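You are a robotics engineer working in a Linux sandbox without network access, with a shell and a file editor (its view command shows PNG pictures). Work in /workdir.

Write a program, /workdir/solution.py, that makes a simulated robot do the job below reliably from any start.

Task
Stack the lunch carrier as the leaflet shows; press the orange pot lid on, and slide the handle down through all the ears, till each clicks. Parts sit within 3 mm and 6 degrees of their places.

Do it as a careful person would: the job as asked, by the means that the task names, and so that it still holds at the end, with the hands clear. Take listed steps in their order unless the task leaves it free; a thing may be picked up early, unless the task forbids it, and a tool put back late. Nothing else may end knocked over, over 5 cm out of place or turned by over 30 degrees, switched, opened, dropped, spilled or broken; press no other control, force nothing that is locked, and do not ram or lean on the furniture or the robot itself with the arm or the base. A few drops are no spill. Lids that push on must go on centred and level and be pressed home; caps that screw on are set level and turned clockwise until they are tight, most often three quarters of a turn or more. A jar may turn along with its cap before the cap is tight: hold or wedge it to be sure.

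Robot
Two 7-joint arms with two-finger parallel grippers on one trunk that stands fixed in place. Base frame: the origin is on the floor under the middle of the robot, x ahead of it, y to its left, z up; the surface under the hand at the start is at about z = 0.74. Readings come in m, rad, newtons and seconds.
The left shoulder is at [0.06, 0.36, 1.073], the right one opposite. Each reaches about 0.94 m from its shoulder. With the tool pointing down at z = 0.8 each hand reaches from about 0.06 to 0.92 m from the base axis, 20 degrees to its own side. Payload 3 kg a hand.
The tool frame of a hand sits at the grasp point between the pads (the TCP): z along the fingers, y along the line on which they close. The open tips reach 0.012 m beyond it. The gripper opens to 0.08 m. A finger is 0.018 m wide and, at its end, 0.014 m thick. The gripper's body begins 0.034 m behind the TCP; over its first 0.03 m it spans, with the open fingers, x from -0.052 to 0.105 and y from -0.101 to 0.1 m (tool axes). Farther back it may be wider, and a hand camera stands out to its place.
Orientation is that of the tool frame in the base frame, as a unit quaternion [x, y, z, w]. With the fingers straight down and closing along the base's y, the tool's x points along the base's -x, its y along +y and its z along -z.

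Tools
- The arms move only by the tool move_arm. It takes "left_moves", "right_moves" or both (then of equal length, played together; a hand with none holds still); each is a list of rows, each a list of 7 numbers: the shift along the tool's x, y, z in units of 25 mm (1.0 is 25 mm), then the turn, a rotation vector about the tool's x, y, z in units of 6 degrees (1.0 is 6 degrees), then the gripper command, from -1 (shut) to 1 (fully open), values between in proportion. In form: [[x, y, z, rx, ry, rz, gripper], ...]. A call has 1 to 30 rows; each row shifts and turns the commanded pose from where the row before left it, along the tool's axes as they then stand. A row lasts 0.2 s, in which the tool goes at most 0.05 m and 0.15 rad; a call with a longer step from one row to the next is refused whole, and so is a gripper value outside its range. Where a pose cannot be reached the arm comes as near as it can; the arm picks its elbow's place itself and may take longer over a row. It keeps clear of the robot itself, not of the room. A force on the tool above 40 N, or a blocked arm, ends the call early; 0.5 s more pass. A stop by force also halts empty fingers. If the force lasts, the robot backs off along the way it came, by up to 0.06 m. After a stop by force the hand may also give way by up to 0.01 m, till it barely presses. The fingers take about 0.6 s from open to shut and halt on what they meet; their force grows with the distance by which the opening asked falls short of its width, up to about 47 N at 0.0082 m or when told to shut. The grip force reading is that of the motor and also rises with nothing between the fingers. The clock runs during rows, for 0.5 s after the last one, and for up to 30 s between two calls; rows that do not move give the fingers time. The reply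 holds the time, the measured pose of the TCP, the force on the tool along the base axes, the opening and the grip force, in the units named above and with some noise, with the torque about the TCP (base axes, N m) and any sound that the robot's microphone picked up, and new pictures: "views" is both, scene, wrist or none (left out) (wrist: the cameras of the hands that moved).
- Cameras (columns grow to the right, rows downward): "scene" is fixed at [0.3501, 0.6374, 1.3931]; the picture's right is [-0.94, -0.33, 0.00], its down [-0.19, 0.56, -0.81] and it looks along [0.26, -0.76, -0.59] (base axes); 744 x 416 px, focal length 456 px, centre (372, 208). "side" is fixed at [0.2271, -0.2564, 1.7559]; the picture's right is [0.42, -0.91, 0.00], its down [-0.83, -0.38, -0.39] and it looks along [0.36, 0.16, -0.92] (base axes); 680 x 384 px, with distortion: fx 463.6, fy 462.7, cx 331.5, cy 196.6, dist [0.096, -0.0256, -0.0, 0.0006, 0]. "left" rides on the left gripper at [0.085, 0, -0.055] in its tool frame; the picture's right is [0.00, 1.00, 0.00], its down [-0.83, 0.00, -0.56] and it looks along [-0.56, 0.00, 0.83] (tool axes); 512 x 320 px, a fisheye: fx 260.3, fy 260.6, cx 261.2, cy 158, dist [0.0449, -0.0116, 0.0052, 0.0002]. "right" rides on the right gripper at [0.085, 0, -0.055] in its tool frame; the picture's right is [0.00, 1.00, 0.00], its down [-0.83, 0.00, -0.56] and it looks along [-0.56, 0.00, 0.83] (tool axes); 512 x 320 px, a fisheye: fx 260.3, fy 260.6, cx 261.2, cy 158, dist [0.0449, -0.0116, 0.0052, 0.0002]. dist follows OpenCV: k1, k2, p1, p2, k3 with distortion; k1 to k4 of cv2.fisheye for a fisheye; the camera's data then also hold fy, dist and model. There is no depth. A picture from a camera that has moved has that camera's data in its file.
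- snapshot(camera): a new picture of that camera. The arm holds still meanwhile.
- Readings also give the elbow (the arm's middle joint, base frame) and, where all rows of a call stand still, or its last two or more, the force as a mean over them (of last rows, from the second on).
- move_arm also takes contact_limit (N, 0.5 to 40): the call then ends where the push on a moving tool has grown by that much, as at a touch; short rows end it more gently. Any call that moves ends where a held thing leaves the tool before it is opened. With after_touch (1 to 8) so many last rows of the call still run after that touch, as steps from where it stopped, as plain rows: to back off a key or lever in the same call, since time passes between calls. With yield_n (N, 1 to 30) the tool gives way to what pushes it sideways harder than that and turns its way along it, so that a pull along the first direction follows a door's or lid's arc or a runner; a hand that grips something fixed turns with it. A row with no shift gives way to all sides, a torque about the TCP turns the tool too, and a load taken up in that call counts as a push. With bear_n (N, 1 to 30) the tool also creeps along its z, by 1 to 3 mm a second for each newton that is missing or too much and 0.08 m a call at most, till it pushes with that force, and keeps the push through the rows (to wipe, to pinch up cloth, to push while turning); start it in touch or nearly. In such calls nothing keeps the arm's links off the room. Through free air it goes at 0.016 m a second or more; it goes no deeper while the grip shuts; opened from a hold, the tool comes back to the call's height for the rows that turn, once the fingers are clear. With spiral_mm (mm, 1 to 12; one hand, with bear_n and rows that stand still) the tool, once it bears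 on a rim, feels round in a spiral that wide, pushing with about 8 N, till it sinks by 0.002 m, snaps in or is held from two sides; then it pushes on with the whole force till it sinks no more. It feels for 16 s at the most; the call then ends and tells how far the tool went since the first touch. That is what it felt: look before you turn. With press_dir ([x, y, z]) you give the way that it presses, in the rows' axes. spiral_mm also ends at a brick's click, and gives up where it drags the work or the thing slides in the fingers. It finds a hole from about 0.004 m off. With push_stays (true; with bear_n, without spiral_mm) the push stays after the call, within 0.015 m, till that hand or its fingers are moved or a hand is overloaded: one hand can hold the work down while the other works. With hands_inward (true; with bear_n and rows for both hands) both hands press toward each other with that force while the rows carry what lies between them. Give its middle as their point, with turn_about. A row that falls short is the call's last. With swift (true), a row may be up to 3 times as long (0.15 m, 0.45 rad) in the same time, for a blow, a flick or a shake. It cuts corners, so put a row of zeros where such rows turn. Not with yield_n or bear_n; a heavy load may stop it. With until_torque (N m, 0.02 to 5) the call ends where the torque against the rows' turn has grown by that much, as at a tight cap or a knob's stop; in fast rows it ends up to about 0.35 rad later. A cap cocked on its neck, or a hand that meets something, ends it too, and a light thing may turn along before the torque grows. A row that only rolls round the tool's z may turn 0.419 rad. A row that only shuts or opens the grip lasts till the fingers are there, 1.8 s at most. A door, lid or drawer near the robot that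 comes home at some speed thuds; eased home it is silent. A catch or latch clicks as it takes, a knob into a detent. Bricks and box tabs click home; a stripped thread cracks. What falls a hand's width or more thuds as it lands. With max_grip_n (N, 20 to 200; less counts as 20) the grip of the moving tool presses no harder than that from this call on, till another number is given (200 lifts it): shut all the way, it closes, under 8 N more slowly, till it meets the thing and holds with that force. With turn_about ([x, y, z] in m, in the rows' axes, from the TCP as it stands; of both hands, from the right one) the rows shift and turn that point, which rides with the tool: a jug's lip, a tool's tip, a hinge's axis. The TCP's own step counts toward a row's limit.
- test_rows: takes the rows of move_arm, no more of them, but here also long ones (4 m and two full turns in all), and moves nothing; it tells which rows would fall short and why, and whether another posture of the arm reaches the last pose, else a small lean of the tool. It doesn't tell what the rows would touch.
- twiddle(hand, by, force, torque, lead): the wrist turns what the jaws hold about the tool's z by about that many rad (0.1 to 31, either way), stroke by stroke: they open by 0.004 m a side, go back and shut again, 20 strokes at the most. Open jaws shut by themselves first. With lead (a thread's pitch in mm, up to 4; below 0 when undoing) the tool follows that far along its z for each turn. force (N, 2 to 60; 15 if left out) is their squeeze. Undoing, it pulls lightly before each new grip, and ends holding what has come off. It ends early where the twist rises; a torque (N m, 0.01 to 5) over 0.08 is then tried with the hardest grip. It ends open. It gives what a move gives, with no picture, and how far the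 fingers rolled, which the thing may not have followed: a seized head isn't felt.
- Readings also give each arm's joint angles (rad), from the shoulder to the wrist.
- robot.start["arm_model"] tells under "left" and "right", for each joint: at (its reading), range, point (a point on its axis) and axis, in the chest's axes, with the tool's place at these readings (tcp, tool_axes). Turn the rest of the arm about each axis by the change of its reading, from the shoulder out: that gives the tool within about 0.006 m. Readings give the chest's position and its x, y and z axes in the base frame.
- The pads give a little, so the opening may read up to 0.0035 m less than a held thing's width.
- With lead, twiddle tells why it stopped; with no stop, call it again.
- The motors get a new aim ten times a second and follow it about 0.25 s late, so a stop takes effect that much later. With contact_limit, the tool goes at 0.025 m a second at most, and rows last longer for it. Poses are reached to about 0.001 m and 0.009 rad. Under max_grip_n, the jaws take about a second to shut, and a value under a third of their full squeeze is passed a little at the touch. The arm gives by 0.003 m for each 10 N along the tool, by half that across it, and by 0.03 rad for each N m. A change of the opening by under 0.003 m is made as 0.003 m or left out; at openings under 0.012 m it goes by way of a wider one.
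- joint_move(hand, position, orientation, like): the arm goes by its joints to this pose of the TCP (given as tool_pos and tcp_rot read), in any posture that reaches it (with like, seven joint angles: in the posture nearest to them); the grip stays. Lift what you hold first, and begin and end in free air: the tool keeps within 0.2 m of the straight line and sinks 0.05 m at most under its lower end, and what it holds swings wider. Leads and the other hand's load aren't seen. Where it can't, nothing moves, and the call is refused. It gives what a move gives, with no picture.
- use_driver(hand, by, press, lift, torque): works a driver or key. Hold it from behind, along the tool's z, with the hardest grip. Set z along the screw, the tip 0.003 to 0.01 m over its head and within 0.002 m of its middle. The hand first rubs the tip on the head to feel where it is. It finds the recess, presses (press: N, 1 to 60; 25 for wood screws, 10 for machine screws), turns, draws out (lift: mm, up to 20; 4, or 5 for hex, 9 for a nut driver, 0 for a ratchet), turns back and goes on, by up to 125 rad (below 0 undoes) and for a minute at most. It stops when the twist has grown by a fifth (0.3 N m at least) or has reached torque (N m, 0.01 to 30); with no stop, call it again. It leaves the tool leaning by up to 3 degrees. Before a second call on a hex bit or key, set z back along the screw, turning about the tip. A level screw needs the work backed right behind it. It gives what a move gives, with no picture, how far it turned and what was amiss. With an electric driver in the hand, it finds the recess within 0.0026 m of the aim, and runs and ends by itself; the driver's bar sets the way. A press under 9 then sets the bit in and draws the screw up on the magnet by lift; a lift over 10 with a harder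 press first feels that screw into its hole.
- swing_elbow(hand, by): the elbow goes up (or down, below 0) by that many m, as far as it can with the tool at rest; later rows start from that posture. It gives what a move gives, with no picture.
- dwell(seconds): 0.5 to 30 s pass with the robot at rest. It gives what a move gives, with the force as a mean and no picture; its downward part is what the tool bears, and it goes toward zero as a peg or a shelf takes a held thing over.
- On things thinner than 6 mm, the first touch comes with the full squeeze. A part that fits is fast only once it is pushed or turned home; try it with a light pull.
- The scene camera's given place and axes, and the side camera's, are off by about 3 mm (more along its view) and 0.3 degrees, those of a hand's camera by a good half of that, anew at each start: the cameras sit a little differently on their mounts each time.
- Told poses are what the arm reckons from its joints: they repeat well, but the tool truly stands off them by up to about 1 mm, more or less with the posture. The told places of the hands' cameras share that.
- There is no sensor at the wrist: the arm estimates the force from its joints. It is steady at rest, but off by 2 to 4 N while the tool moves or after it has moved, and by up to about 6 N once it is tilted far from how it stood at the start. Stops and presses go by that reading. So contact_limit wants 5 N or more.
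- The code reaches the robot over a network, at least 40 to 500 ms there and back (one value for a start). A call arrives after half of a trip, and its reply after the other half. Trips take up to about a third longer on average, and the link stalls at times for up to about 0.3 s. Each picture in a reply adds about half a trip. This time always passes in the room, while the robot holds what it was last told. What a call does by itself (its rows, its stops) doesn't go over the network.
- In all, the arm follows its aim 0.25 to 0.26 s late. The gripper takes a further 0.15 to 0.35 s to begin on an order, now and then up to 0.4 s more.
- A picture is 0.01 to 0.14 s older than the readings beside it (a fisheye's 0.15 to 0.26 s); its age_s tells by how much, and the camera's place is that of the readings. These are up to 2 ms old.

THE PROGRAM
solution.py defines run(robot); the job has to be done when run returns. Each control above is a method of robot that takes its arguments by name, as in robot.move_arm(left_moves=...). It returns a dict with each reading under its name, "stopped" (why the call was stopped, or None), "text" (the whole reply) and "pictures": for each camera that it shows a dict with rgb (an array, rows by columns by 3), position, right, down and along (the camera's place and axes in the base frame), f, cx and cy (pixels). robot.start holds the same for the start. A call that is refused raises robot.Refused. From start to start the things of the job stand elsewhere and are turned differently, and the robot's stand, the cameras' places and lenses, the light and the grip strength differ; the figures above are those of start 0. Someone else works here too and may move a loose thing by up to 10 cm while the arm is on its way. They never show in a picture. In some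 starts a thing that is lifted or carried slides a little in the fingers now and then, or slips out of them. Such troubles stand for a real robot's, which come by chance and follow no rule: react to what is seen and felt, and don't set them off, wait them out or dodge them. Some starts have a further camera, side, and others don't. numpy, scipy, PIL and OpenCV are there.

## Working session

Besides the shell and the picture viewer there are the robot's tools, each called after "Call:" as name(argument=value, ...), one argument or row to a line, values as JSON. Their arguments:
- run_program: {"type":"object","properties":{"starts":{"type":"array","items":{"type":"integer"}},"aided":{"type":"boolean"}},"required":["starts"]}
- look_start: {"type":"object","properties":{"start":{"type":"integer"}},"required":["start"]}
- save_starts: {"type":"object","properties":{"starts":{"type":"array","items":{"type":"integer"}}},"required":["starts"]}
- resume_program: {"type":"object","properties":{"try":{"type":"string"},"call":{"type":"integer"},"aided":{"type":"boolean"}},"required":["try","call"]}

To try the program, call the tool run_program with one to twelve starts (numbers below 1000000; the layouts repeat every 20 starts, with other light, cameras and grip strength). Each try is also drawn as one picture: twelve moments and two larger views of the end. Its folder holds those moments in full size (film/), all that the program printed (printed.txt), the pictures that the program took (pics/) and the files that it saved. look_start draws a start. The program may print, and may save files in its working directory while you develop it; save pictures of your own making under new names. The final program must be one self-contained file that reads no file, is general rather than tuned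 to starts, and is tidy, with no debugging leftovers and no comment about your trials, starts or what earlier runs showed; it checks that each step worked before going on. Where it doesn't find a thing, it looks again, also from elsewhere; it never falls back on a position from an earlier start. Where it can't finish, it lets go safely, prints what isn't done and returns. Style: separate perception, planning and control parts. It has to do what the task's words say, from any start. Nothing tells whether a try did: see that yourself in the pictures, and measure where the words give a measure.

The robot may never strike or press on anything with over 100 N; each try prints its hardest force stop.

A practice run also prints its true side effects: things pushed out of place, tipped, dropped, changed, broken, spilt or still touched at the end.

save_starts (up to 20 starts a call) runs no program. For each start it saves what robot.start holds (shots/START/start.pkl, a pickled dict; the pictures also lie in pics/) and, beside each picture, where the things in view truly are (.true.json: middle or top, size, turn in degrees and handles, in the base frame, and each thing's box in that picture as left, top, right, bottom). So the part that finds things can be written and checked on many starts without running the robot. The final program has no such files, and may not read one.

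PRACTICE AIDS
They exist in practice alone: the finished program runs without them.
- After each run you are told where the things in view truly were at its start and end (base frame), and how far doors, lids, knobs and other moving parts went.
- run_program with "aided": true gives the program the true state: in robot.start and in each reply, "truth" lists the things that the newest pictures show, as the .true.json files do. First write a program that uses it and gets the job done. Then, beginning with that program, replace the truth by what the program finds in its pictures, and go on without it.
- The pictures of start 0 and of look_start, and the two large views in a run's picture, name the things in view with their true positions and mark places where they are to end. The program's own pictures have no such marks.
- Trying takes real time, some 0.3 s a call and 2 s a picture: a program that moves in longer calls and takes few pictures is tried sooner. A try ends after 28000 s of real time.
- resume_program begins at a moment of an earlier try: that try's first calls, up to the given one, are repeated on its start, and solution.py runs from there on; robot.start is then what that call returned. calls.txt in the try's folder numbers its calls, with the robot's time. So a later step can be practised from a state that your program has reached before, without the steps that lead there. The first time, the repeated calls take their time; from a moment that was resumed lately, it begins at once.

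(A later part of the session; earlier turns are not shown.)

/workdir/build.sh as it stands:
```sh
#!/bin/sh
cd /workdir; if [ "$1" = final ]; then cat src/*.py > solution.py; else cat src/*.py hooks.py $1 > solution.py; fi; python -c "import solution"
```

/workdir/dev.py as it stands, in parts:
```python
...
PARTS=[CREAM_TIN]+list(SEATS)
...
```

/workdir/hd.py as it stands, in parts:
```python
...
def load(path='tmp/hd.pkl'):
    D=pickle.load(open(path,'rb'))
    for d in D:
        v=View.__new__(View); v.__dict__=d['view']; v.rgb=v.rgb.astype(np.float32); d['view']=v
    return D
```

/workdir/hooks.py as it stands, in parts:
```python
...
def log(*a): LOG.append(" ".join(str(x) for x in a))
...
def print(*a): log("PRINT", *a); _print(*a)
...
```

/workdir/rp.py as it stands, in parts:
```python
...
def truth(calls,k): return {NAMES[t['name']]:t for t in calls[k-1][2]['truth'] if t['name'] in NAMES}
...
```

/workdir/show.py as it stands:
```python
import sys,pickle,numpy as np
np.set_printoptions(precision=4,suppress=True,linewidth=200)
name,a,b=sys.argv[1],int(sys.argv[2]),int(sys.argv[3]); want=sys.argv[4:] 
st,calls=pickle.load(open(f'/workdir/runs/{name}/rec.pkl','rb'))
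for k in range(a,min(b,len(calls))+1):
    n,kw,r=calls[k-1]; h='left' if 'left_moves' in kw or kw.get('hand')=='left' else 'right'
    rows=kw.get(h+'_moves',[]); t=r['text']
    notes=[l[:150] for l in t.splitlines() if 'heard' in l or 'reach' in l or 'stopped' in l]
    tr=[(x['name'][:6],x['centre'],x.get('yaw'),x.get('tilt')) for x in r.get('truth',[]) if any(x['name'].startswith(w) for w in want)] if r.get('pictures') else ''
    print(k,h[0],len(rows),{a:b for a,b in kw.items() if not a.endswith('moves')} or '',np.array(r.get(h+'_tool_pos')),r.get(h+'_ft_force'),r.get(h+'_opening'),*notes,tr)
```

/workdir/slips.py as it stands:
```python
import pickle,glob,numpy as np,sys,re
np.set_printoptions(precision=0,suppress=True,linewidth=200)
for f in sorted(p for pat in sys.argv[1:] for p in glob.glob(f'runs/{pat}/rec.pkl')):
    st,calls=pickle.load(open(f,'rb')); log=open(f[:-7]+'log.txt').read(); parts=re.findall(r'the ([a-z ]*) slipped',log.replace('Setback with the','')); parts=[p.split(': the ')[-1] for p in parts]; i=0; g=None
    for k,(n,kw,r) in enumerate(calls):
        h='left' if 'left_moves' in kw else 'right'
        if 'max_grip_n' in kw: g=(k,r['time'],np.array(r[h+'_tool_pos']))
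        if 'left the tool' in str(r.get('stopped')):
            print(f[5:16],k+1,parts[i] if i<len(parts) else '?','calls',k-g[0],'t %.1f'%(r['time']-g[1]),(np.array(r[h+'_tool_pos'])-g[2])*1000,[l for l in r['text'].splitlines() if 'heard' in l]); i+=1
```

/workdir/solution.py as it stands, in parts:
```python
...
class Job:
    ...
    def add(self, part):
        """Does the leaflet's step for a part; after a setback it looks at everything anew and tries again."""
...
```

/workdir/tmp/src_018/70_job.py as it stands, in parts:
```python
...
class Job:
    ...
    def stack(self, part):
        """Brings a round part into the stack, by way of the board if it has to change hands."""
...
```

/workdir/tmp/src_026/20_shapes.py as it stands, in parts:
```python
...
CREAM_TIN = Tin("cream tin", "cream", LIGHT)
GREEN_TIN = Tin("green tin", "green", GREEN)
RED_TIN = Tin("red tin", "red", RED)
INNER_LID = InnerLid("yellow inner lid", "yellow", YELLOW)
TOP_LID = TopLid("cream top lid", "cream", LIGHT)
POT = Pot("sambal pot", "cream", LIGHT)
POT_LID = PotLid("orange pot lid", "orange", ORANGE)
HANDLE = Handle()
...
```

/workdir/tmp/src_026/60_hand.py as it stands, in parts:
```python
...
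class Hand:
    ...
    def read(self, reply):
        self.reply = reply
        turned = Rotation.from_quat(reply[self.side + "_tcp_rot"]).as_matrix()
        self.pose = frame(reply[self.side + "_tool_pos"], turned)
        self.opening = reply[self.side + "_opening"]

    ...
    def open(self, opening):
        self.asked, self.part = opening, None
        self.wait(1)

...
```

Call:
run_program(
  starts=[1,8,12,18],
  aided=true,
)

```text
start 1: the program ran to its end; ended at 615 s after 313 calls; force stops 0; side effects: none; picture: runs/027_start1/film.png
truly, at the start (base frame, m): cream rice tin middle [0.656, -0.118, 0.779], turned -10.0 degrees; green vegetable tin middle [0.646, 0.122, 0.779], turned -90.0 degrees; yellow inner lid middle [0.647, 0.277, 0.761], turned -90.0 degrees; red tempeh tin middle [0.468, 0.104, 0.779], turned -95.0 degrees; sambal pot middle [0.531, -0.029, 0.766], turned 118.0 degrees; cream top lid middle [0.442, 0.287, 0.768], turned 143.0 degrees; orange pot lid middle [0.492, -0.159, 0.757], turned 143.0 degrees; strap handle middle [0.569, -0.308, 0.76], turned -90.0 degrees; lunch carrier leaflet middle [0.911, 0.154, 0.873], turned -94.0 degrees; grey work board middle [0.56, -0.078, 0.746], turned -90.0 degrees
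truly, at the end (base frame, m): cream rice tin middle [0.656, -0.118, 0.779], turned -10.0 degrees; green vegetable tin middle [0.656, -0.118, 0.827], turned 170.0 degrees; yellow inner lid middle [0.656, -0.119, 0.836], turned -128.0 degrees; red tempeh tin middle [0.657, -0.118, 0.875], turned 171.0 degrees; sambal pot middle [0.657, -0.118, 0.868], turned 128.0 degrees; cream top lid middle [0.656, -0.119, 0.912], turned 106.0 degrees; orange pot lid middle [0.657, -0.118, 0.88], turned -138.0 degrees; strap handle middle [0.656, -0.118, 0.877], turned 170.0 degrees
Setback with the sambal pot: the fingers missed the sambal pot.
The carrier is stacked; pot lid and handle clicked.

start 8: the program ran to its end; ended at 730 s after 375 calls; force stops 0; side effects: none; picture: runs/027_start8/film.png
truly, at the start (base frame, m): cream rice tin middle [0.659, -0.145, 0.779], turned 174.0 degrees; green vegetable tin middle [0.635, 0.121, 0.779], turned -91.0 degrees; yellow inner lid middle [0.637, 0.276, 0.761], turned -91.0 degrees; red tempeh tin middle [0.437, 0.055, 0.779], turned 7.0 degrees; sambal pot middle [0.449, -0.047, 0.766], turned -91.0 degrees; cream top lid middle [0.46, 0.297, 0.768], turned -167.0 degrees; orange pot lid middle [0.471, -0.132, 0.757], turned 61.0 degrees; strap handle middle [0.556, -0.308, 0.76], turned -91.0 degrees; grey work board middle [0.548, -0.078, 0.746], turned -91.0 degrees; lunch carrier leaflet middle [0.899, 0.141, 0.873], turned -97.0 degrees
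truly, at the end (base frame, m): cream rice tin middle [0.659, -0.145, 0.779], turned 174.0 degrees; green vegetable tin middle [0.659, -0.146, 0.827], turned 174.0 degrees; yellow inner lid middle [0.659, -0.145, 0.836], turned -110.0 degrees; red tempeh tin middle [0.66, -0.146, 0.875], turned -4.0 degrees; sambal pot middle [0.66, -0.146, 0.868], turned -84.0 degrees; cream top lid middle [0.661, -0.146, 0.912], turned 159.0 degrees; orange pot lid middle [0.66, -0.146, 0.88], turned 59.0 degrees; strap handle middle [0.659, -0.145, 0.877], turned 175.0 degrees
Setback with the sambal pot: the sambal pot slipped out of the fingers.
Setback with the sambal pot: the sambal pot slipped out of the fingers.
Setback with the cream top lid: the cream top lid slipped out of the fingers.
Setback with the handle: the handle slipped out of the fingers.
The carrier is stacked; pot lid and handle clicked.

start 12: the program ran to its end; ended at 567 s after 313 calls; force stops 0; side effects: none; picture: runs/027_start12/film.png
truly, at the start (base frame, m): cream rice tin middle [0.542, -0.201, 0.779], turned -176.0 degrees; green vegetable tin middle [0.585, 0.02, 0.779], turned -90.0 degrees; yellow inner lid middle [0.585, 0.175, 0.761], turned -90.0 degrees; red tempeh tin middle [0.393, -0.005, 0.779], turned -26.0 degrees; sambal pot middle [0.428, -0.15, 0.766], turned -172.0 degrees; cream top lid middle [0.358, 0.243, 0.768], turned 73.0 degrees; orange pot lid middle [0.421, -0.218, 0.757], turned 6.0 degrees; strap handle middle [0.51, -0.41, 0.76], turned -90.0 degrees; grey work board middle [0.5, -0.18, 0.746], turned -90.0 degrees
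truly, at the end (base frame, m): cream rice tin middle [0.56, -0.2, 0.779], turned 176.0 degrees; green vegetable tin middle [0.56, -0.2, 0.827], turned 175.0 degrees; yellow inner lid middle [0.559, -0.2, 0.836], turned -94.0 degrees; red tempeh tin middle [0.56, -0.201, 0.875], turned -5.0 degrees; sambal pot middle [0.559, -0.2, 0.868], turned -150.0 degrees; cream top lid middle [0.56, -0.2, 0.912], turned 55.0 degrees; orange pot lid middle [0.559, -0.2, 0.88], turned -2.0 degrees; strap handle middle [0.56, -0.2, 0.877], turned 175.0 degrees
The carrier is stacked; pot lid and handle clicked.

start 18: the program ran to its end; ended at 586 s after 326 calls; force stops 0; side effects: none; picture: runs/027_start18/film.png
truly, at the start (base frame, m): cream rice tin middle [0.618, -0.178, 0.779], turned 91.0 degrees; green vegetable tin middle [0.641, 0.014, 0.779], turned -178.0 degrees; yellow inner lid middle [0.632, 0.181, 0.761], turned -90.0 degrees; red tempeh tin middle [0.427, 0.035, 0.779], turned -19.0 degrees; sambal pot middle [0.504, -0.08, 0.766], turned -101.0 degrees; cream top lid middle [0.445, 0.221, 0.768], turned -137.0 degrees; orange pot lid middle [0.495, -0.26, 0.757], turned 35.0 degrees; strap handle middle [0.556, -0.404, 0.76], turned -90.0 degrees; grey work board middle [0.547, -0.174, 0.746], turned -90.0 degrees
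truly, at the end (base frame, m): cream rice tin middle [0.617, -0.177, 0.779], turned 175.0 degrees; green vegetable tin middle [0.617, -0.177, 0.827], turned 176.0 degrees; yellow inner lid middle [0.618, -0.177, 0.836], turned -94.0 degrees; red tempeh tin middle [0.617, -0.178, 0.875], turned -5.0 degrees; sambal pot middle [0.617, -0.178, 0.868], turned -119.0 degrees; cream top lid middle [0.618, -0.178, 0.912], turned -138.0 degrees; orange pot lid middle [0.617, -0.178, 0.88], turned 47.0 degrees; strap handle middle [0.617, -0.177, 0.877], turned 176.0 degrees
Setback with the cream top lid: the cream top lid has moved.
The carrier is stacked; pot lid and handle clicked.
```

```bash
cd /workdir && for r in runs/027_*; do echo $r; grep -E "FORCED route|PRINT Setback|shut 0.0[34]" $r/log.txt | awk '!s[$0]++' | cut -c1-120; done; python slips.py '027_*'; python show.py 027_start1 1 400 | awk '{print}' | grep -n "max_grip_n': 20}" | cut -c1-150
```

```text
runs/027_start1
   FORCED route yellow inner lid left lean 40 [ 0.  0. 21.] [620.   90.  752.6]
   FORCED route sambal pot right lean -26 [ 0.  0. 31.] [500.  -50.  752.3]
PRINT Setback with the sambal pot: the fingers missed the sambal pot.
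   FORCED route sambal pot left lean -26 [ 0.  0. 31.] [440.  150.  752.3]
   shut 0.0355 16.4
   shut 0.0357 16.6
   FORCED route orange pot lid left lean 25 [ 0.   0.  16.8] [ 440.  -140.   752.3]
   shut 0.0435 18.1
   shut 0.0433 18.1
   FORCED route cream top lid left lean 40 [ 0.  0. 33.] [480.  140.  752.3]
   FORCED route handle right lean 0 [ 62.5   6.7 -24. ] [ 469.  -298.9  759.8]
runs/027_start12
   FORCED route yellow inner lid left lean 25 [ 0.  0. 21.] [580.   20.  751.9]
   FORCED route sambal pot left lean -15 [ 0.  0. 31.] [ 380.  -140.   751.7]
   shut 0.0357 20.3
   shut 0.0357 20.5
   FORCED route orange pot lid left lean -26 [ 0.   0.  16.8] [ 380.  -160.   751.7]
   shut 0.0428 17.4
   shut 0.0428 16.9
   FORCED route cream top lid left lean 25 [ 0.  0. 33.] [420.  170.  751.7]
   FORCED route handle right lean 0 [ 62.5   6.7 -24. ] [ 409.  -380.8  759.2]
runs/027_start18
   FORCED route yellow inner lid left lean 25 [ 0.  0. 21.] [620.  60. 752.]
   FORCED route sambal pot left lean -15 [ 0.  0. 31.] [ 420. -180.  752.]
   shut 0.0359 16.3
   shut 0.0357 16.9
   FORCED route orange pot lid right lean -26 [ 0.   0.  16.8] [ 460. -140.  752.]
   shut 0.0428 18.3
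   shut 0.0428 18.6
   FORCED route cream top lid left lean 25 [ 0.  0. 33.] [580.  40. 752.]
PRINT Setback with the cream top lid: the cream top lid has moved.
   FORCED route cream top lid left lean 25 [ 0.  0. 33.] [550.  20. 752.]
   FORCED route handle right lean 0 [-62.5   6.7 -24. ] [ 456.5 -358.3  759.5]
runs/027_start8
   FORCED route yellow inner lid left lean 25 [ 0.  0. 21.] [640.   90.  752.2]
   FORCED route sambal pot right lean -15 [ 0.  0. 31.] [430. 180. 752.]
   shut 0.0354 16.3
PRINT Setback with the sambal pot: the sambal pot slipped out of the fingers.
   shut 0.0357 17.7
   shut 0.036 17.5
   FORCED route orange pot lid right lean -26 [ 0.   0.  16.8] [ 430. -140.  752.]
   shut 0.0435 16.5
   shut 0.0432 16.2
   FORCED route cream top lid left lean 25 [ 0.  0. 33.] [460. 180. 752.]
PRINT Setback with the cream top lid: the cream top lid slipped out of the fingers.
   FORCED route handle left lean 0 [-62.5   6.7 -24. ] [ 459.  -326.   759.5]
PRINT Setback with the handle: the handle slipped out of the fingers.
027_start8/ 110 sambal pot calls 4 t 5.5 [-12. 144.  94.] []
027_start8/ 134 sambal pot calls 3 t 3.7 [ -0.   0. 103.] []
027_start8/ 254 cream top lid calls 2 t 2.2 [-0.  1. 25.] []
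027_start8/ 323 handle calls 3 t 3.6 [-0. -1. 95.] []
106:106 r 1 {'max_grip_n': 20} [ 0.5311 -0.0286  0.7835] [-0.9, -0.2, 0.0] 0.0 
129:129 l 1 {'max_grip_n': 20} [ 0.6073 -0.0268  0.7827] [1.8, -1.4, -0.6] 0.0355 
148:148 r 1 {'max_grip_n': 20} [0.4405 0.1499 0.7815] [-1.3, -0.6, 0.3] 0.0357 
173:173 l 1 {'max_grip_n': 20} [ 0.4926 -0.1585  0.7689] [0.8, -0.2, 1.3] 0.0435 
192:192 r 1 {'max_grip_n': 20} [ 0.441  -0.1414  0.7665] [-0.3, -0.9, 1.1] 0.0433 
```

```bash
cd /workdir && cat > t38.py <<'E'
"""share of slips that would fall on another part, by the recorded carries"""
from rp import *
import re
RAD={CREAM_TIN:.06,GREEN_TIN:.06,RED_TIN:.06,INNER_LID:.0515,TOP_LID:.055,POT:.019,POT_LID:.021}
out={}
for name in sorted(os.path.basename(p) for pat in sys.argv[1:] for p in glob.glob('runs/'+pat)):
    st,calls=pickle.load(open(f'runs/{name}/rec.pkl','rb')); L=open(f'runs/{name}/log.txt').read()
    takes=[(int(k),[p for p in PARTS if str(p)==n][0],h) for k,h,n in re.findall(r'#(\d+) take (left|right) (.*)',L)]
    W={}; ti=0; hold=None
    for k,c in enumerate(calls,1):
        if c[2].get('pictures'):
            for p,t in truth(calls,k).items(): W[p]=np.array(t['centre'])
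        for kk,p,h in takes:
            if k==kk+5 and 'max_grip_n' in c[1] and p is not HANDLE and p in W: hold=(p,h,np.array(c[2][h+'_tool_pos']),W[p].copy(),dict(W),k)
        if hold and k==hold[5]+4:
            p,h,t0,c0,w,k0=hold; hold=None
            pts=[t0]+[np.array(calls[j-1][2][h+'_tool_pos']) for j in range(k0+2,k+1)]
            if any(calls[j-1][2]['stopped'] for j in range(k0,k+1)): continue
            rise=pts[-1][2]-t0[2]; way=(pts[-1]-t0)[:2]
            base=w[CREAM_TIN][:2]
            if np.linalg.norm(c0[:2]+way-base)<0.11 and p is not CREAM_TIN: way=base-c0[:2]
            n=np.linalg.norm(way); s=np.arange(0,n,.002); dens=np.exp(-(s+rise)/.17)/.17*.002
            xy=c0[:2]+s[:,None]*way/max(n,1e-6); stack=np.zeros(len(s),bool); oth=stack.copy()
            for q,cq in w.items():
                if q is p or q is HANDLE: continue
                d=np.linalg.norm(xy-cq[:2],axis=1); hit=d<RAD[p]+RAD[q]
                if np.linalg.norm(cq[:2]-base)<.01: stack|=hit&(d>(0.045 if p in(INNER_LID,TOP_LID) else 0.004))
                else: oth|=hit
            out.setdefault(str(p),[]).append([dens[stack].sum(),dens[oth&~stack].sum()])
for p,r in out.items(): print(p,len(r),np.mean(r,0)*100)
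E
python t38.py '021_*' '020_*'; python slips.py '019_*' '02[0-7]_*' | awk '{print $3,$4}' | sed 's/ calls//' | sort | uniq -c; ls -d runs/019_* runs/02[0-7]_* | wc -l
```

```text
green tin 22 [17.38  0.  ]
yellow inner lid 30 [3.68 0.  ]
red tin 23 [9.94 4.43]
sambal pot 22 [7.56 0.  ]
orange pot lid 22 [8.4 0. ]
cream top lid 24 [2.25 0.  ]
cream tin 19 [0. 0.]
      8 cream tin
     12 cream top
      5 green tin
     14 handle
      1 orange pot
      5 sambal pot
      1 yellow inner
66
```

```bash
cd /workdir && ./build.sh final && awk 'length>120{print FILENAME":"FNR": "length}' solution.py; python -m pyflakes solution.py 2>&1 | head; python - <<'E'
import re,ast
s=open('/workdir/solution.py').read(); t=ast.parse(s)
names=set()
for n in ast.walk(t):
    if isinstance(n,(ast.FunctionDef,ast.ClassDef)): names.add(n.name)
    if isinstance(n,ast.Name) and isinstance(n.ctx,ast.Store): names.add(n.id)
    if isinstance(n,ast.Attribute) and isinstance(n.ctx,ast.Store): names.add(n.attr)
    if isinstance(n,ast.arg): names.add(n.arg)
print([n for n in names if len(re.findall(r'\b'+n+r'\b',s))<2])
print(len(s.splitlines()), re.findall(r'\n\n\n\n+',s).__len__())
print([ (n.name,n.end_lineno-n.lineno) for n in ast.walk(t) if isinstance(n,ast.FunctionDef) and n.end_lineno-n.lineno>24])
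print([n.name for n in ast.walk(t) if isinstance(n,(ast.FunctionDef,ast.ClassDef)) and not ast.get_docstring(n) and n.end_lineno-n.lineno>5])
E
grep -n -i -E "start [0-9]|trial|run [0-9]|seen in|earlier|debug" solution.py
```

```text
solution.py:1718: 124
python3.13: No module named pyflakes
['run']
1718 1
[('fit', 26)]
['cylinder_outline', 'InnerLid', 'TopLid', 'Pot', 'PotLid', 'run', '__init__', 'evidence', 'look_for', 'effort', '__init__', 'park', 'fit_handle']
```

```bash
cd /workdir && sed -n '/add red tin/,/add sambal/p' runs/021_start50/log.txt | grep -v "feel" | cut -c1-130 | head -40; python show.py 021_start50 95 150 green cream red | grep "\[(" | cut -c1-260 | head
```

```text
#95 add red tin
   route red tin 0.3 right last lean 0 [ 549.7 -108.7  848.2]
     fit #100 red tin sup 0.93 sh 0.93 g [0] d [ 0.9  1.2 -0.8 -0.1 -0.  -1.8] z 751.4
     fit #100 red tin sup 0.94 sh 0.93 g [0] d [ 0.  -0.   0.  -0.1 -0.  -0.1] z 751.4
#100 take right red tin
     fit #102 red tin sup 0.89 sh 0.87 g [0] d [-0.2  0.2 -0.7 -0.  -0.1  0.1] z 751.3
     fit #102 red tin sup 0.88 sh 0.87 g [0] d [ 0. -0.  0. -0. -0.  0.] z 751.3
   shut 0.0027 33.8
#107 put_in_stack right
     fit #110 red tin sup 0.84 sh 0.78 g [2] d [ -0.2  -3.  -18.1  -3.5   0.6   0.8] z 857.2
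     fit #110 green tin sup 0.11 sh 0.26 g [0] d [-2.8  3.   0.  -0.  -0.   0.7] z 800.2
PRINT Setback with the red tin: the green tin is not where it was.
#110 free_hands
#110 set_down right
     fit #114 red tin sup 0.83 sh 0.78 g [0] d [-0.3 -0.4 -0.4 -0.6  0.6 -0.1] z 825.9
   #115 stopped in row 23 (right hand): the force on the tool changed by as mu
     fit #118 red tin sup 0.82 sh 0.92 g [0] d [ 0.6  0.5 -0.3 -0.4 -0.2 -0.3] z 751.5
     fit #118 red tin sup 0.84 sh 0.92 g [0] d [ 0.1 -0.2  0.1 -0.2 -0.1  0. ] z 751.7
#120 survey
     fit #130 green tin sup 0.79 sh 1.00 g [0] d [-7.  16.1 -1.7  0.   0.   4.1] z 798.5
     search green tin 0.69 {'on_board': False} [ 555.3 -125.   800.6]
   stack moved [-7.2 15.6  0.4  0.   0.   0. ]
   stack moved [0.  0.  0.  0.  0.  4.2]
   found level 751.9 missing []
   route red tin 0.0 left last lean 0 [ 555.3 -125.   848.2]
     fit #133 red tin sup 0.87 sh 0.93 g [0] d [ 1.  -2.  -0.1  0.3  0.2  0.1] z 751.8
     fit #133 red tin sup 0.88 sh 0.93 g [0] d [-0.1  0.2  0.2  0.2  0.2 -0.2] z 752.0
#133 take left red tin
     fit #135 red tin sup 0.80 sh 0.87 g [0] d [-0.   0.   0.3  0.4  0.2  0.3] z 752.2
     fit #135 red tin sup 0.81 sh 0.87 g [0] d [-0.1  0.1  0.1  0.1  0.1  0. ] z 752.3
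   shut 0.0027 34.3
#140 put_in_stack left
     fit #143 red tin sup 0.77 sh 0.75 g [0] d [-0.2  0.9 -0.1  0.2 -0.3 -0.6] z 878.2
     fit #143 green tin sup 0.81 sh 0.49 g [0] d [-0.4  1.5  0.  -0.  -0.   0.2] z 800.2
   stack moved [-0.4  1.5  0.  -0.  -0.   0.2]
     fit #145 red tin sup 0.80 sh 0.75 g [0] d [ 0.   0.2  0.1  0.  -0.   0.3] z 861.1
     fit #145 green tin sup 0.77 sh 0.49 g [0] d [ 0.   0.1  0.  -0.  -0.   0.1] z 800.2
     fit #148 red tin sup 0.79 sh 0.75 g [0] d [-0.1  0.2  0.   0.1  0.   0.2] z 848.7
     fit #148 green tin sup 0.82 sh 0.34 g [0] d [-0.2 -0.4 -0.   0.   0.   0.1] z 800.2
   seated? red tin True [ 0.9  0.   0.5  0.1  0.1 -0.2] from base [-0.1 -0.2  0.2]
95 l 2 {'views': 'wrist'} [ 0.5506 -0.1085  0.8941] [1.2, 0.1, 1.4] 0.0357 [('cream ', [0.551, -0.108, 0.779], -5.0, 0), ('green ', [0.55, -0.109, 0.827], 175.0, 0), ('red te', [0.423, 0.138, 0.779], -90.0, 0), ('cream ', [0.397, 0.31, 0.768], -136.0, 0)]
100 r 2 {'views': 'wrist'} [0.3692 0.1542 0.869 ] [2.0, 0.7, 1.3] 0.0261 [('cream ', [0.551, -0.108, 0.779], -5.0, 0), ('green ', [0.55, -0.109, 0.827], 175.0, 0), ('red te', [0.423, 0.138, 0.779], -90.0, 0), ('cream ', [0.397, 0.31, 0.768], -136.0, 0)]
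102 r 2 {'views': 'wrist'} [0.3722 0.1567 0.8281] [1.2, 0.0, 0.0] 0.0261 [('cream ', [0.551, -0.108, 0.779], -5.0, 0), ('green ', [0.55, -0.109, 0.827], 175.0, 0), ('red te', [0.423, 0.138, 0.779], -90.0, 0), ('cream ', [0.397, 0.31, 0.768], -136.0, 0)]
110 r 2 {'views': 'wrist'} [ 0.574  -0.0599  0.9218] [0.5, 0.4, -2.5] 0.0021 [('cream ', [0.556, -0.125, 0.779], -1.0, 0), ('green ', [0.556, -0.127, 0.827], 178.0, 0), ('red te', [0.552, -0.107, 0.884], 175.0, 4), ('cream ', [0.397, 0.31, 0.768], -136.0, 0)]
114 r 2 {'views': 'wrist'} [0.6192 0.0997 0.8874] [0.7, -0.8, -2.9] 0.0021 [('cream ', [0.556, -0.125, 0.779], -1.0, 0), ('green ', [0.556, -0.127, 0.827], 178.0, 0), ('red te', [0.601, 0.049, 0.853], -180.0, 0), ('cream ', [0.397, 0.31, 0.768], -136.0, 0)]
118 r 2 {'views': 'wrist'} [0.6196 0.1006 0.8628] [0.8, 0.1, -0.2] 0.0162 [('cream ', [0.556, -0.125, 0.779], -1.0, 0), ('green ', [0.556, -0.127, 0.827], 178.0, 0), ('red te', [0.601, 0.049, 0.779], -180.0, 0), ('cream ', [0.397, 0.31, 0.768], -136.0, 0)]
124 l 2 {'views': 'wrist'} [0.5423 0.1703 1.0636] [3.5, -0.9, 1.0] 0.0801 [('cream ', [0.556, -0.125, 0.779], -1.0, 0), ('green ', [0.556, -0.127, 0.827], 178.0, 0), ('red te', [0.601, 0.049, 0.779], -180.0, 0), ('cream ', [0.397, 0.31, 0.768], -136.0, 0)]
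126 r 2 {'views': 'wrist'} [ 0.5435 -0.27    1.0648] [0.0, -0.1, -0.3] 0.0798 [('cream ', [0.556, -0.125, 0.779], -1.0, 0), ('green ', [0.556, -0.127, 0.827], 178.0, 0), ('red te', [0.601, 0.049, 0.779], -180.0, 0), ('cream ', [0.397, 0.31, 0.768], -136.0, 0)]
128 l 2 {'views': 'wrist'} [0.6867 0.1697 1.0747] [3.1, -0.6, 1.2] 0.0801 [('cream ', [0.556, -0.125, 0.779], -1.0, 0), ('green ', [0.556, -0.127, 0.827], 178.0, 0), ('red te', [0.601, 0.049, 0.779], -180.0, 0), ('cream ', [0.397, 0.31, 0.768], -136.0, 0)]
130 r 2 {'views': 'wrist'} [ 0.6873 -0.2706  1.0751] [0.2, 0.1, 1.9] 0.0798 [('cream ', [0.556, -0.125, 0.779], -1.0, 0), ('green ', [0.556, -0.127, 0.827], 178.0, 0), ('red te', [0.601, 0.049, 0.779], -180.0, 0), ('cream ', [0.397, 0.31, 0.768], -136.0, 0)]
```

```bash
cd /workdir && cat build.sh && wc -l src/* && cat src/70_job.py
```

```text
#!/bin/sh
cd /workdir; if [ "$1" = final ]; then cat src/*.py > solution.py; else cat src/*.py hooks.py $1 > solution.py; fi; python -c "import solution"
  118 src/10_head.py
  290 src/20_shapes.py
  204 src/30_view.py
  187 src/40_find.py
  190 src/45_scene.py
  301 src/50_plan.py
  136 src/60_hand.py
  292 src/70_job.py
 1718 total


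class Job:
    """The steps of the leaflet, and what to do when one of them goes wrong."""

    # Where the cameras stand for a survey: two distances ahead, and the y of the left and the right one.
    SURVEYS = [((0.49, 0.62), (0.17, -0.27)), ((0.42, 0.56), (0.04, -0.40)), ((0.52, 0.64), (0.30, -0.15))]
    TRIES = 10

    def __init__(self, robot):
        self.hands = {side: Hand(robot, side) for side in ("left", "right")}
        self.scene = Scene()
        self.planner = Planner({side: hand.arm for side, hand in self.hands.items()}, self.scene)
        self.calibrated = False
        self.trying = []  # the sides and tool poses of the plan under way

    def use(self, side):
        """Gives one hand, with the other out of its way."""
        for hand in self.hands.values():
            if hand.side != side:
                hand.park()
        return self.hands[side]

    def go_over(self, hand, tool):
        load = apply(hand.held, bulk_of(hand.part)) if hand.part else np.zeros((0, 3))
        hand.travel(tool, self.planner.travel_height(hand.pose, tool, load))

    # ---- Looking --------------------------------------------------------------------------

    def survey(self):
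        """Finds all parts from above; from other places, too, if one is missing."""
        missing = self.scene.loose()
        for distances, sides in self.SURVEYS:
            for hand in self.hands.values():
                if self.calibrated:
                    hand.park()
                hand.open(0.08)
            views = []
            for x, lean in zip(distances, deg([25, 15])):
                for hand, y in zip(self.hands.values(), sides):
                    attitude = pointing_down((0, 0, 0)) @ turn(Y, lean)
                    hand.move(shift(x, y, 1.15) @ attitude @ shift(*-hand.in_tool[:3, 3]))
                    views.append(hand.look())
            if not self.calibrated:
                calibrate(views[0::2])
                calibrate(views[1::2])
                self.calibrated = True
            missing = self.scene.survey(missing, views)
            if not missing:
                break
        self.planner.blocked = []
        if self.scene.board is None:
            raise Setback("not found: " + ", ".join(map(str, missing)))

    def look_at_stack(self, height, sides):
        """Brings a hand to this height over the top tin's foot, and measures the stack from there."""
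        side, tool = self.planner.reach_over(self.scene.poses[self.scene.top_tin()][:3, 3] + height * Z, sides)
        hand = self.use(side)
        self.go_over(hand, tool)
        if not self.scene.measure_stack([hand.look()]):
            raise Setback("the stack is not where it was")
        return hand

    # ---- Taking and leaving ---------------------------------------------------------------

    def approach(self, part, plan_for):
        """Brings a hand over the part and measures it there. Gives the plan that fits what is seen."""
        for _ in range(3):
            before, plan = self.scene.pose_of(part), plan_for()
            self.trying = [(plan.side, pose @ plan.grasp.pose) for pose in (before, plan.goal)]
            hand = self.use(plan.side)
            hand.asked = plan.grasp.open_to
            self.go_over(hand, self.planner.hover(part, plan.grasp))
            if not self.scene.measure_loose(part, hand.look()):
                raise Setback(f"the {part} is not where it was")
            now = self.scene.poses[part]
            gap = self.planner.clearance(now @ plan.grasp.pose, plan.grasp.open_to, self.planner.posts_round(part, now))
            if agree(before, now, *((0.015, deg(8)) if gap > 0.004 else (0.002, deg(2)))):
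                return hand, plan
        raise Setback(f"the {part} does not stand still")

    def take(self, hand, part, grasp):
        """Closes on a part that the hand is over, and lifts it clear."""
        before = self.scene.poses[part]
        near = raised(before @ grasp.pose, 0.03)
        if hand.feel_down(near, creep=0, limit=9):
            raise Setback(f"the hand met something on its way to the {part}")
        if not self.scene.measure_loose(part, hand.look()) or not agree(before, self.scene.poses[part], 0.005, deg(5)):
            raise Setback(f"the {part} has moved")
        tool = self.scene.poses[part] @ grasp.pose
        hand.move(raised(tool, 0.025))
        if hand.feel_down(tool, step=0.004, creep=0.004) and not agree(hand.pose, tool, 0.003):
            raise Setback(f"the hand met something on its way to the {part}")
        hand.shut(grasp.force)
        hand.wait(2)
        if abs(hand.opening - grasp.width) > max(0.0016, 0.12 * grasp.width):
            hand.open(grasp.open_to)
            raise Setback(f"the fingers missed the {part}")
        seen = inverse(hand.pose) @ self.scene.poses.pop(part)
        hand.part, hand.grasp, hand.clicked = part, grasp, False
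        hand.held = inverse(grasp.pose) if part is HANDLE else seen  # the pads set the flat strap straight
        hand.move(raised(hand.pose, 0.025), step=0.01)

    def fetch(self, part, plan_for):
        """Takes the part up for the last leg of its way, after any halts on the board. Gives hand and goal."""
        for _ in range(3):
            hand, plan = self.approach(part, plan_for)
            self.take(hand, part, plan.grasp)
            if plan.last:
                return hand, plan.goal
            self.set_down(hand, plan.goal)
        raise Setback(f"the {part} does not get to its place")

    def let_go(self, hand):
        """Opens, draws back, and notes where the part was left."""
        self.scene.poses[hand.part] = hand.load_pose
        hand.open(hand.grasp.let_go)
        hand.draw_back()

    def set_down(self, hand, goal):
        """Stands the held part on the board."""
        part = hand.part
        self.go_over(hand, hand.tool_for(raised(goal, Tin.height + 0.02)))
        held = held_pose(part, hand.held, hand.look(), self.scene.others())
        hand.held = hand.held if held is None else held
        if not hand.feel_down(hand.tool_for(raised(goal, -0.004)), creep=0.012):
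            hand.feel_down(raised(hand.pose, -BOARD_THICKNESS))
        if hand.load_pose[2, 3] > goal[2, 3] + (0.015 if held is None else 0.005):
            self.planner.blocked.append((*goal[:2, 3], Tin.radius, self.scene.level + Tin.height))
            raise Setback(f"something is in the way of the {part}")
        self.let_go(hand)
        if not self.scene.measure_loose(part, hand.look()):
            raise Setback(f"the {part} is not where it was put")

    # ---- Stacking -------------------------------------------------------------------------

    def ready_base(self):
        """Measures the cream tin, and stands it better if the later steps need that."""
        def plan_for():
            goal = self.planner.base_pose()
            return self.planner.route(CREAM_TIN, self.scene.poses[CREAM_TIN] if goal is None else goal)

        for _ in range(3):
            hand, plan = self.approach(CREAM_TIN, plan_for)
            if self.planner.base_pose() is None:
                return
            self.take(hand, CREAM_TIN, plan.grasp)
            self.set_down(hand, plan.goal)
            if plan.last:
                return

    def is_seated(self, part, pose, play=0.0025):
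        seat = self.scene.seat_of(part, pose)
        high, slant = (0.0035, deg(6)) if part in INNER_PARTS else (0.002, deg(2))
        return (flat_distance(pose, seat) < play and pose[2, 3] < seat[2, 3] + high and tilt_of(pose) < slant
                and abs(wrap(yaw_of(pose) - yaw_of(seat))) < deg(2.5))

    def line_up(self, hand, goal):
        """Steers the held part, by eye, until it hangs true just over the rim that takes it. Gives its aim."""
        part, seat, views = hand.part, SEATS[hand.part], []
        rim = self.scene.poses[self.scene.top_tin()][2, 3] + Tin.height
        self.go_over(hand, hand.tool_for(at_height(goal, rim + 0.012 + MOST_SLIDE)))
        for gap in (0.007, 0.002):
            views.append(hand.look_at_load(self.scene.others()))
            if not self.scene.measure_stack(views):
                raise Setback(f"the {seat.support} is not where it was")
            goal = self.planner.aim_of(part, goal)
            hand.feel_down(hand.tool_for(at_height(goal, rim + gap)), step=0.004, creep=0)
        if part in (POT, POT_LID):
            for gap in (0.008, 0.003):
                hand.feel_down(hand.tool_for(raised(goal, seat.entry - seat.height + gap)), step=0.004, creep=0)
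        return goal

    def put_in_stack(self, hand, goal):
        """Lowers the held part into its seat and lets go once it sits there. Gives the pose at which it stays."""
        part = hand.part
        for tries_left in range(3, -1, -1):
            goal = self.line_up(hand, goal)
            hand.feel_down(hand.tool_for(raised(goal, -0.0015)), step=0.002)
            if part not in INNER_PARTS:
                self.scene.measure_stack([hand.look_at_load(self.scene.others())])
            if self.is_seated(part, hand.load_pose):
                break
            if not tries_left:
                raise Setback(f"the {part} does not go into its seat")
        self.let_go(hand)
        pose = self.scene.measure_placed(part, self.scene.seat_of(part, goal), hand.look())
        if pose is None or not self.is_seated(part, pose):
            raise Setback(f"the {part} did not stay in its seat")
        self.scene.poses[part] = upright([*pose[:2, 3], goal[2, 3]], yaw_of(pose))

    def press_home(self, hand, part, top):
        """Presses on the middle of a part, `top` over its origin, with the shut fingertips until it clicks."""
        tool = pointing_down(self.scene.seat_of(part)[:3, 3] + (top + 0.0115) * Z, yaw_of(hand.pose))
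        hand.shut()
        hand.feel_down(raised(tool, 0.006), creep=0)
        if not hand.feel_down(raised(tool, -0.012), creep=0.018):
            raise Setback(f"the {part} is not there to be pressed")
        hand.press()
        hand.draw_back()
        if not hand.clicked:
            raise Setback(f"the {part} did not click")

    def stack_part(self, part):
        """Brings a round part into the stack."""
        if part is GREEN_TIN and not self.scene.is_base_covered():
            self.ready_base()
        hand, goal = self.fetch(part, lambda: self.planner.route(part, self.scene.seat_of(part)))
        self.put_in_stack(hand, goal)
        if part is POT_LID:
            self.press_home(hand, part, POT_LID.height)

    # ---- The handle -----------------------------------------------------------------------

    def slide_in(self, hand):
        """Stands the held handle up beside the stack and slides it down through the ears until it rests."""
        seat = SEATS[HANDLE]
        home = self.planner.aim_of(HANDLE, upright((0, 0, 0), np.pi))
        over = raised(home, seat.entry - seat.height + 0.015)
        self.go_over(hand, raised(hand.tool_for(over), 0.05) @ shift(z=-0.12))
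        for aside in [(0, 0), (0, 0), (0.004, 0), (-0.004, 0), (0, 0.005), (0, -0.005)]:
            hand.look_at_load(self.scene.others())
            self.go_over(hand, hand.tool_for(over @ shift(*aside)))
            hand.look_at_load(self.scene.others())
            hand.feel_down(hand.tool_for(raised(over, -0.01) @ shift(*aside)), step=0.003, creep=0)
            touched = hand.feel_down(hand.tool_for(raised(home, -0.008)), step=0.003, creep=0.016, limit=8)
            if touched and abs(hand.load_pose[2, 3] - home[2, 3]) < 0.006:
                return self.let_go(hand)
            hand.rise(hand.tool_for(over)[2, 3])
        raise Setback("the handle does not go through the ears")

    def fit_handle(self, part):
        hand = self.hands["right"]
        if not self.scene.is_over_base(self.scene.pose_of(HANDLE)):
            self.look_at_stack(0.13, ["right"])
            self.fetch(HANDLE, lambda: self.planner.route(HANDLE, self.scene.seat_of(HANDLE)))
            self.slide_in(hand)
            hand.park()
        grip = self.scene.poses[HANDLE][:3, 3]
        self.go_over(self.use("right"), self.planner.reach_over(grip + 0.06 * Z, ["right"])[1])
        self.press_home(hand, HANDLE, HANDLE.grip[2])

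    # ---- The whole job --------------------------------------------------------------------

    def free_hands(self):
        """Leaves whatever a hand still holds on the board, and takes the hands aside."""
        for hand in self.hands.values():
            if hand.part:
                self.set_down(hand, self.planner.resting_place(hand.side, hand.part, hand.grasp, hand.load_pose))
        for hand in self.hands.values():
            hand.park()

    def add(self, part):
        """Does the leaflet's step for a part; after a setback it looks at everything anew and tries again."""
        for number in range(self.TRIES):
            try:
                if number and self.calibrated:
                    self.free_hands()
                if number or not self.calibrated:
                    self.survey()
                self.trying = []
                (self.fit_handle if part is HANDLE else self.stack_part)(part)
                self.scene.stack.append(part)
                return True
            except Setback as setback:
                self.planner.shunned += [] if isinstance(setback, Slip) else self.trying
                print(f"Setback with the {part}: {setback}.")
        return False

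    def finish(self):
        """Takes the hands clear. A part that cannot be brought to a free spot is lowered where it is."""
        for _ in range(3):
            try:
                return self.free_hands()
            except Setback as setback:
                print(f"Setback while clearing the hands: {setback}.")
        for hand in self.hands.values():
            with contextlib.suppress(Setback):
                if hand.part:
                    hand.feel_down(at_height(hand.pose, self.scene.level), step=0.003)
                    self.let_go(hand)
                hand.park()


def run(robot):
    job = Job(robot)
    for part in SEATS:
        if not job.add(part):
            break
    job.finish()
    left = job.scene.to_stack()
    print("Not done: " + ", ".join(map(str, left)) + "." if left else "The carrier is stacked; pot lid and handle clicked.")
```

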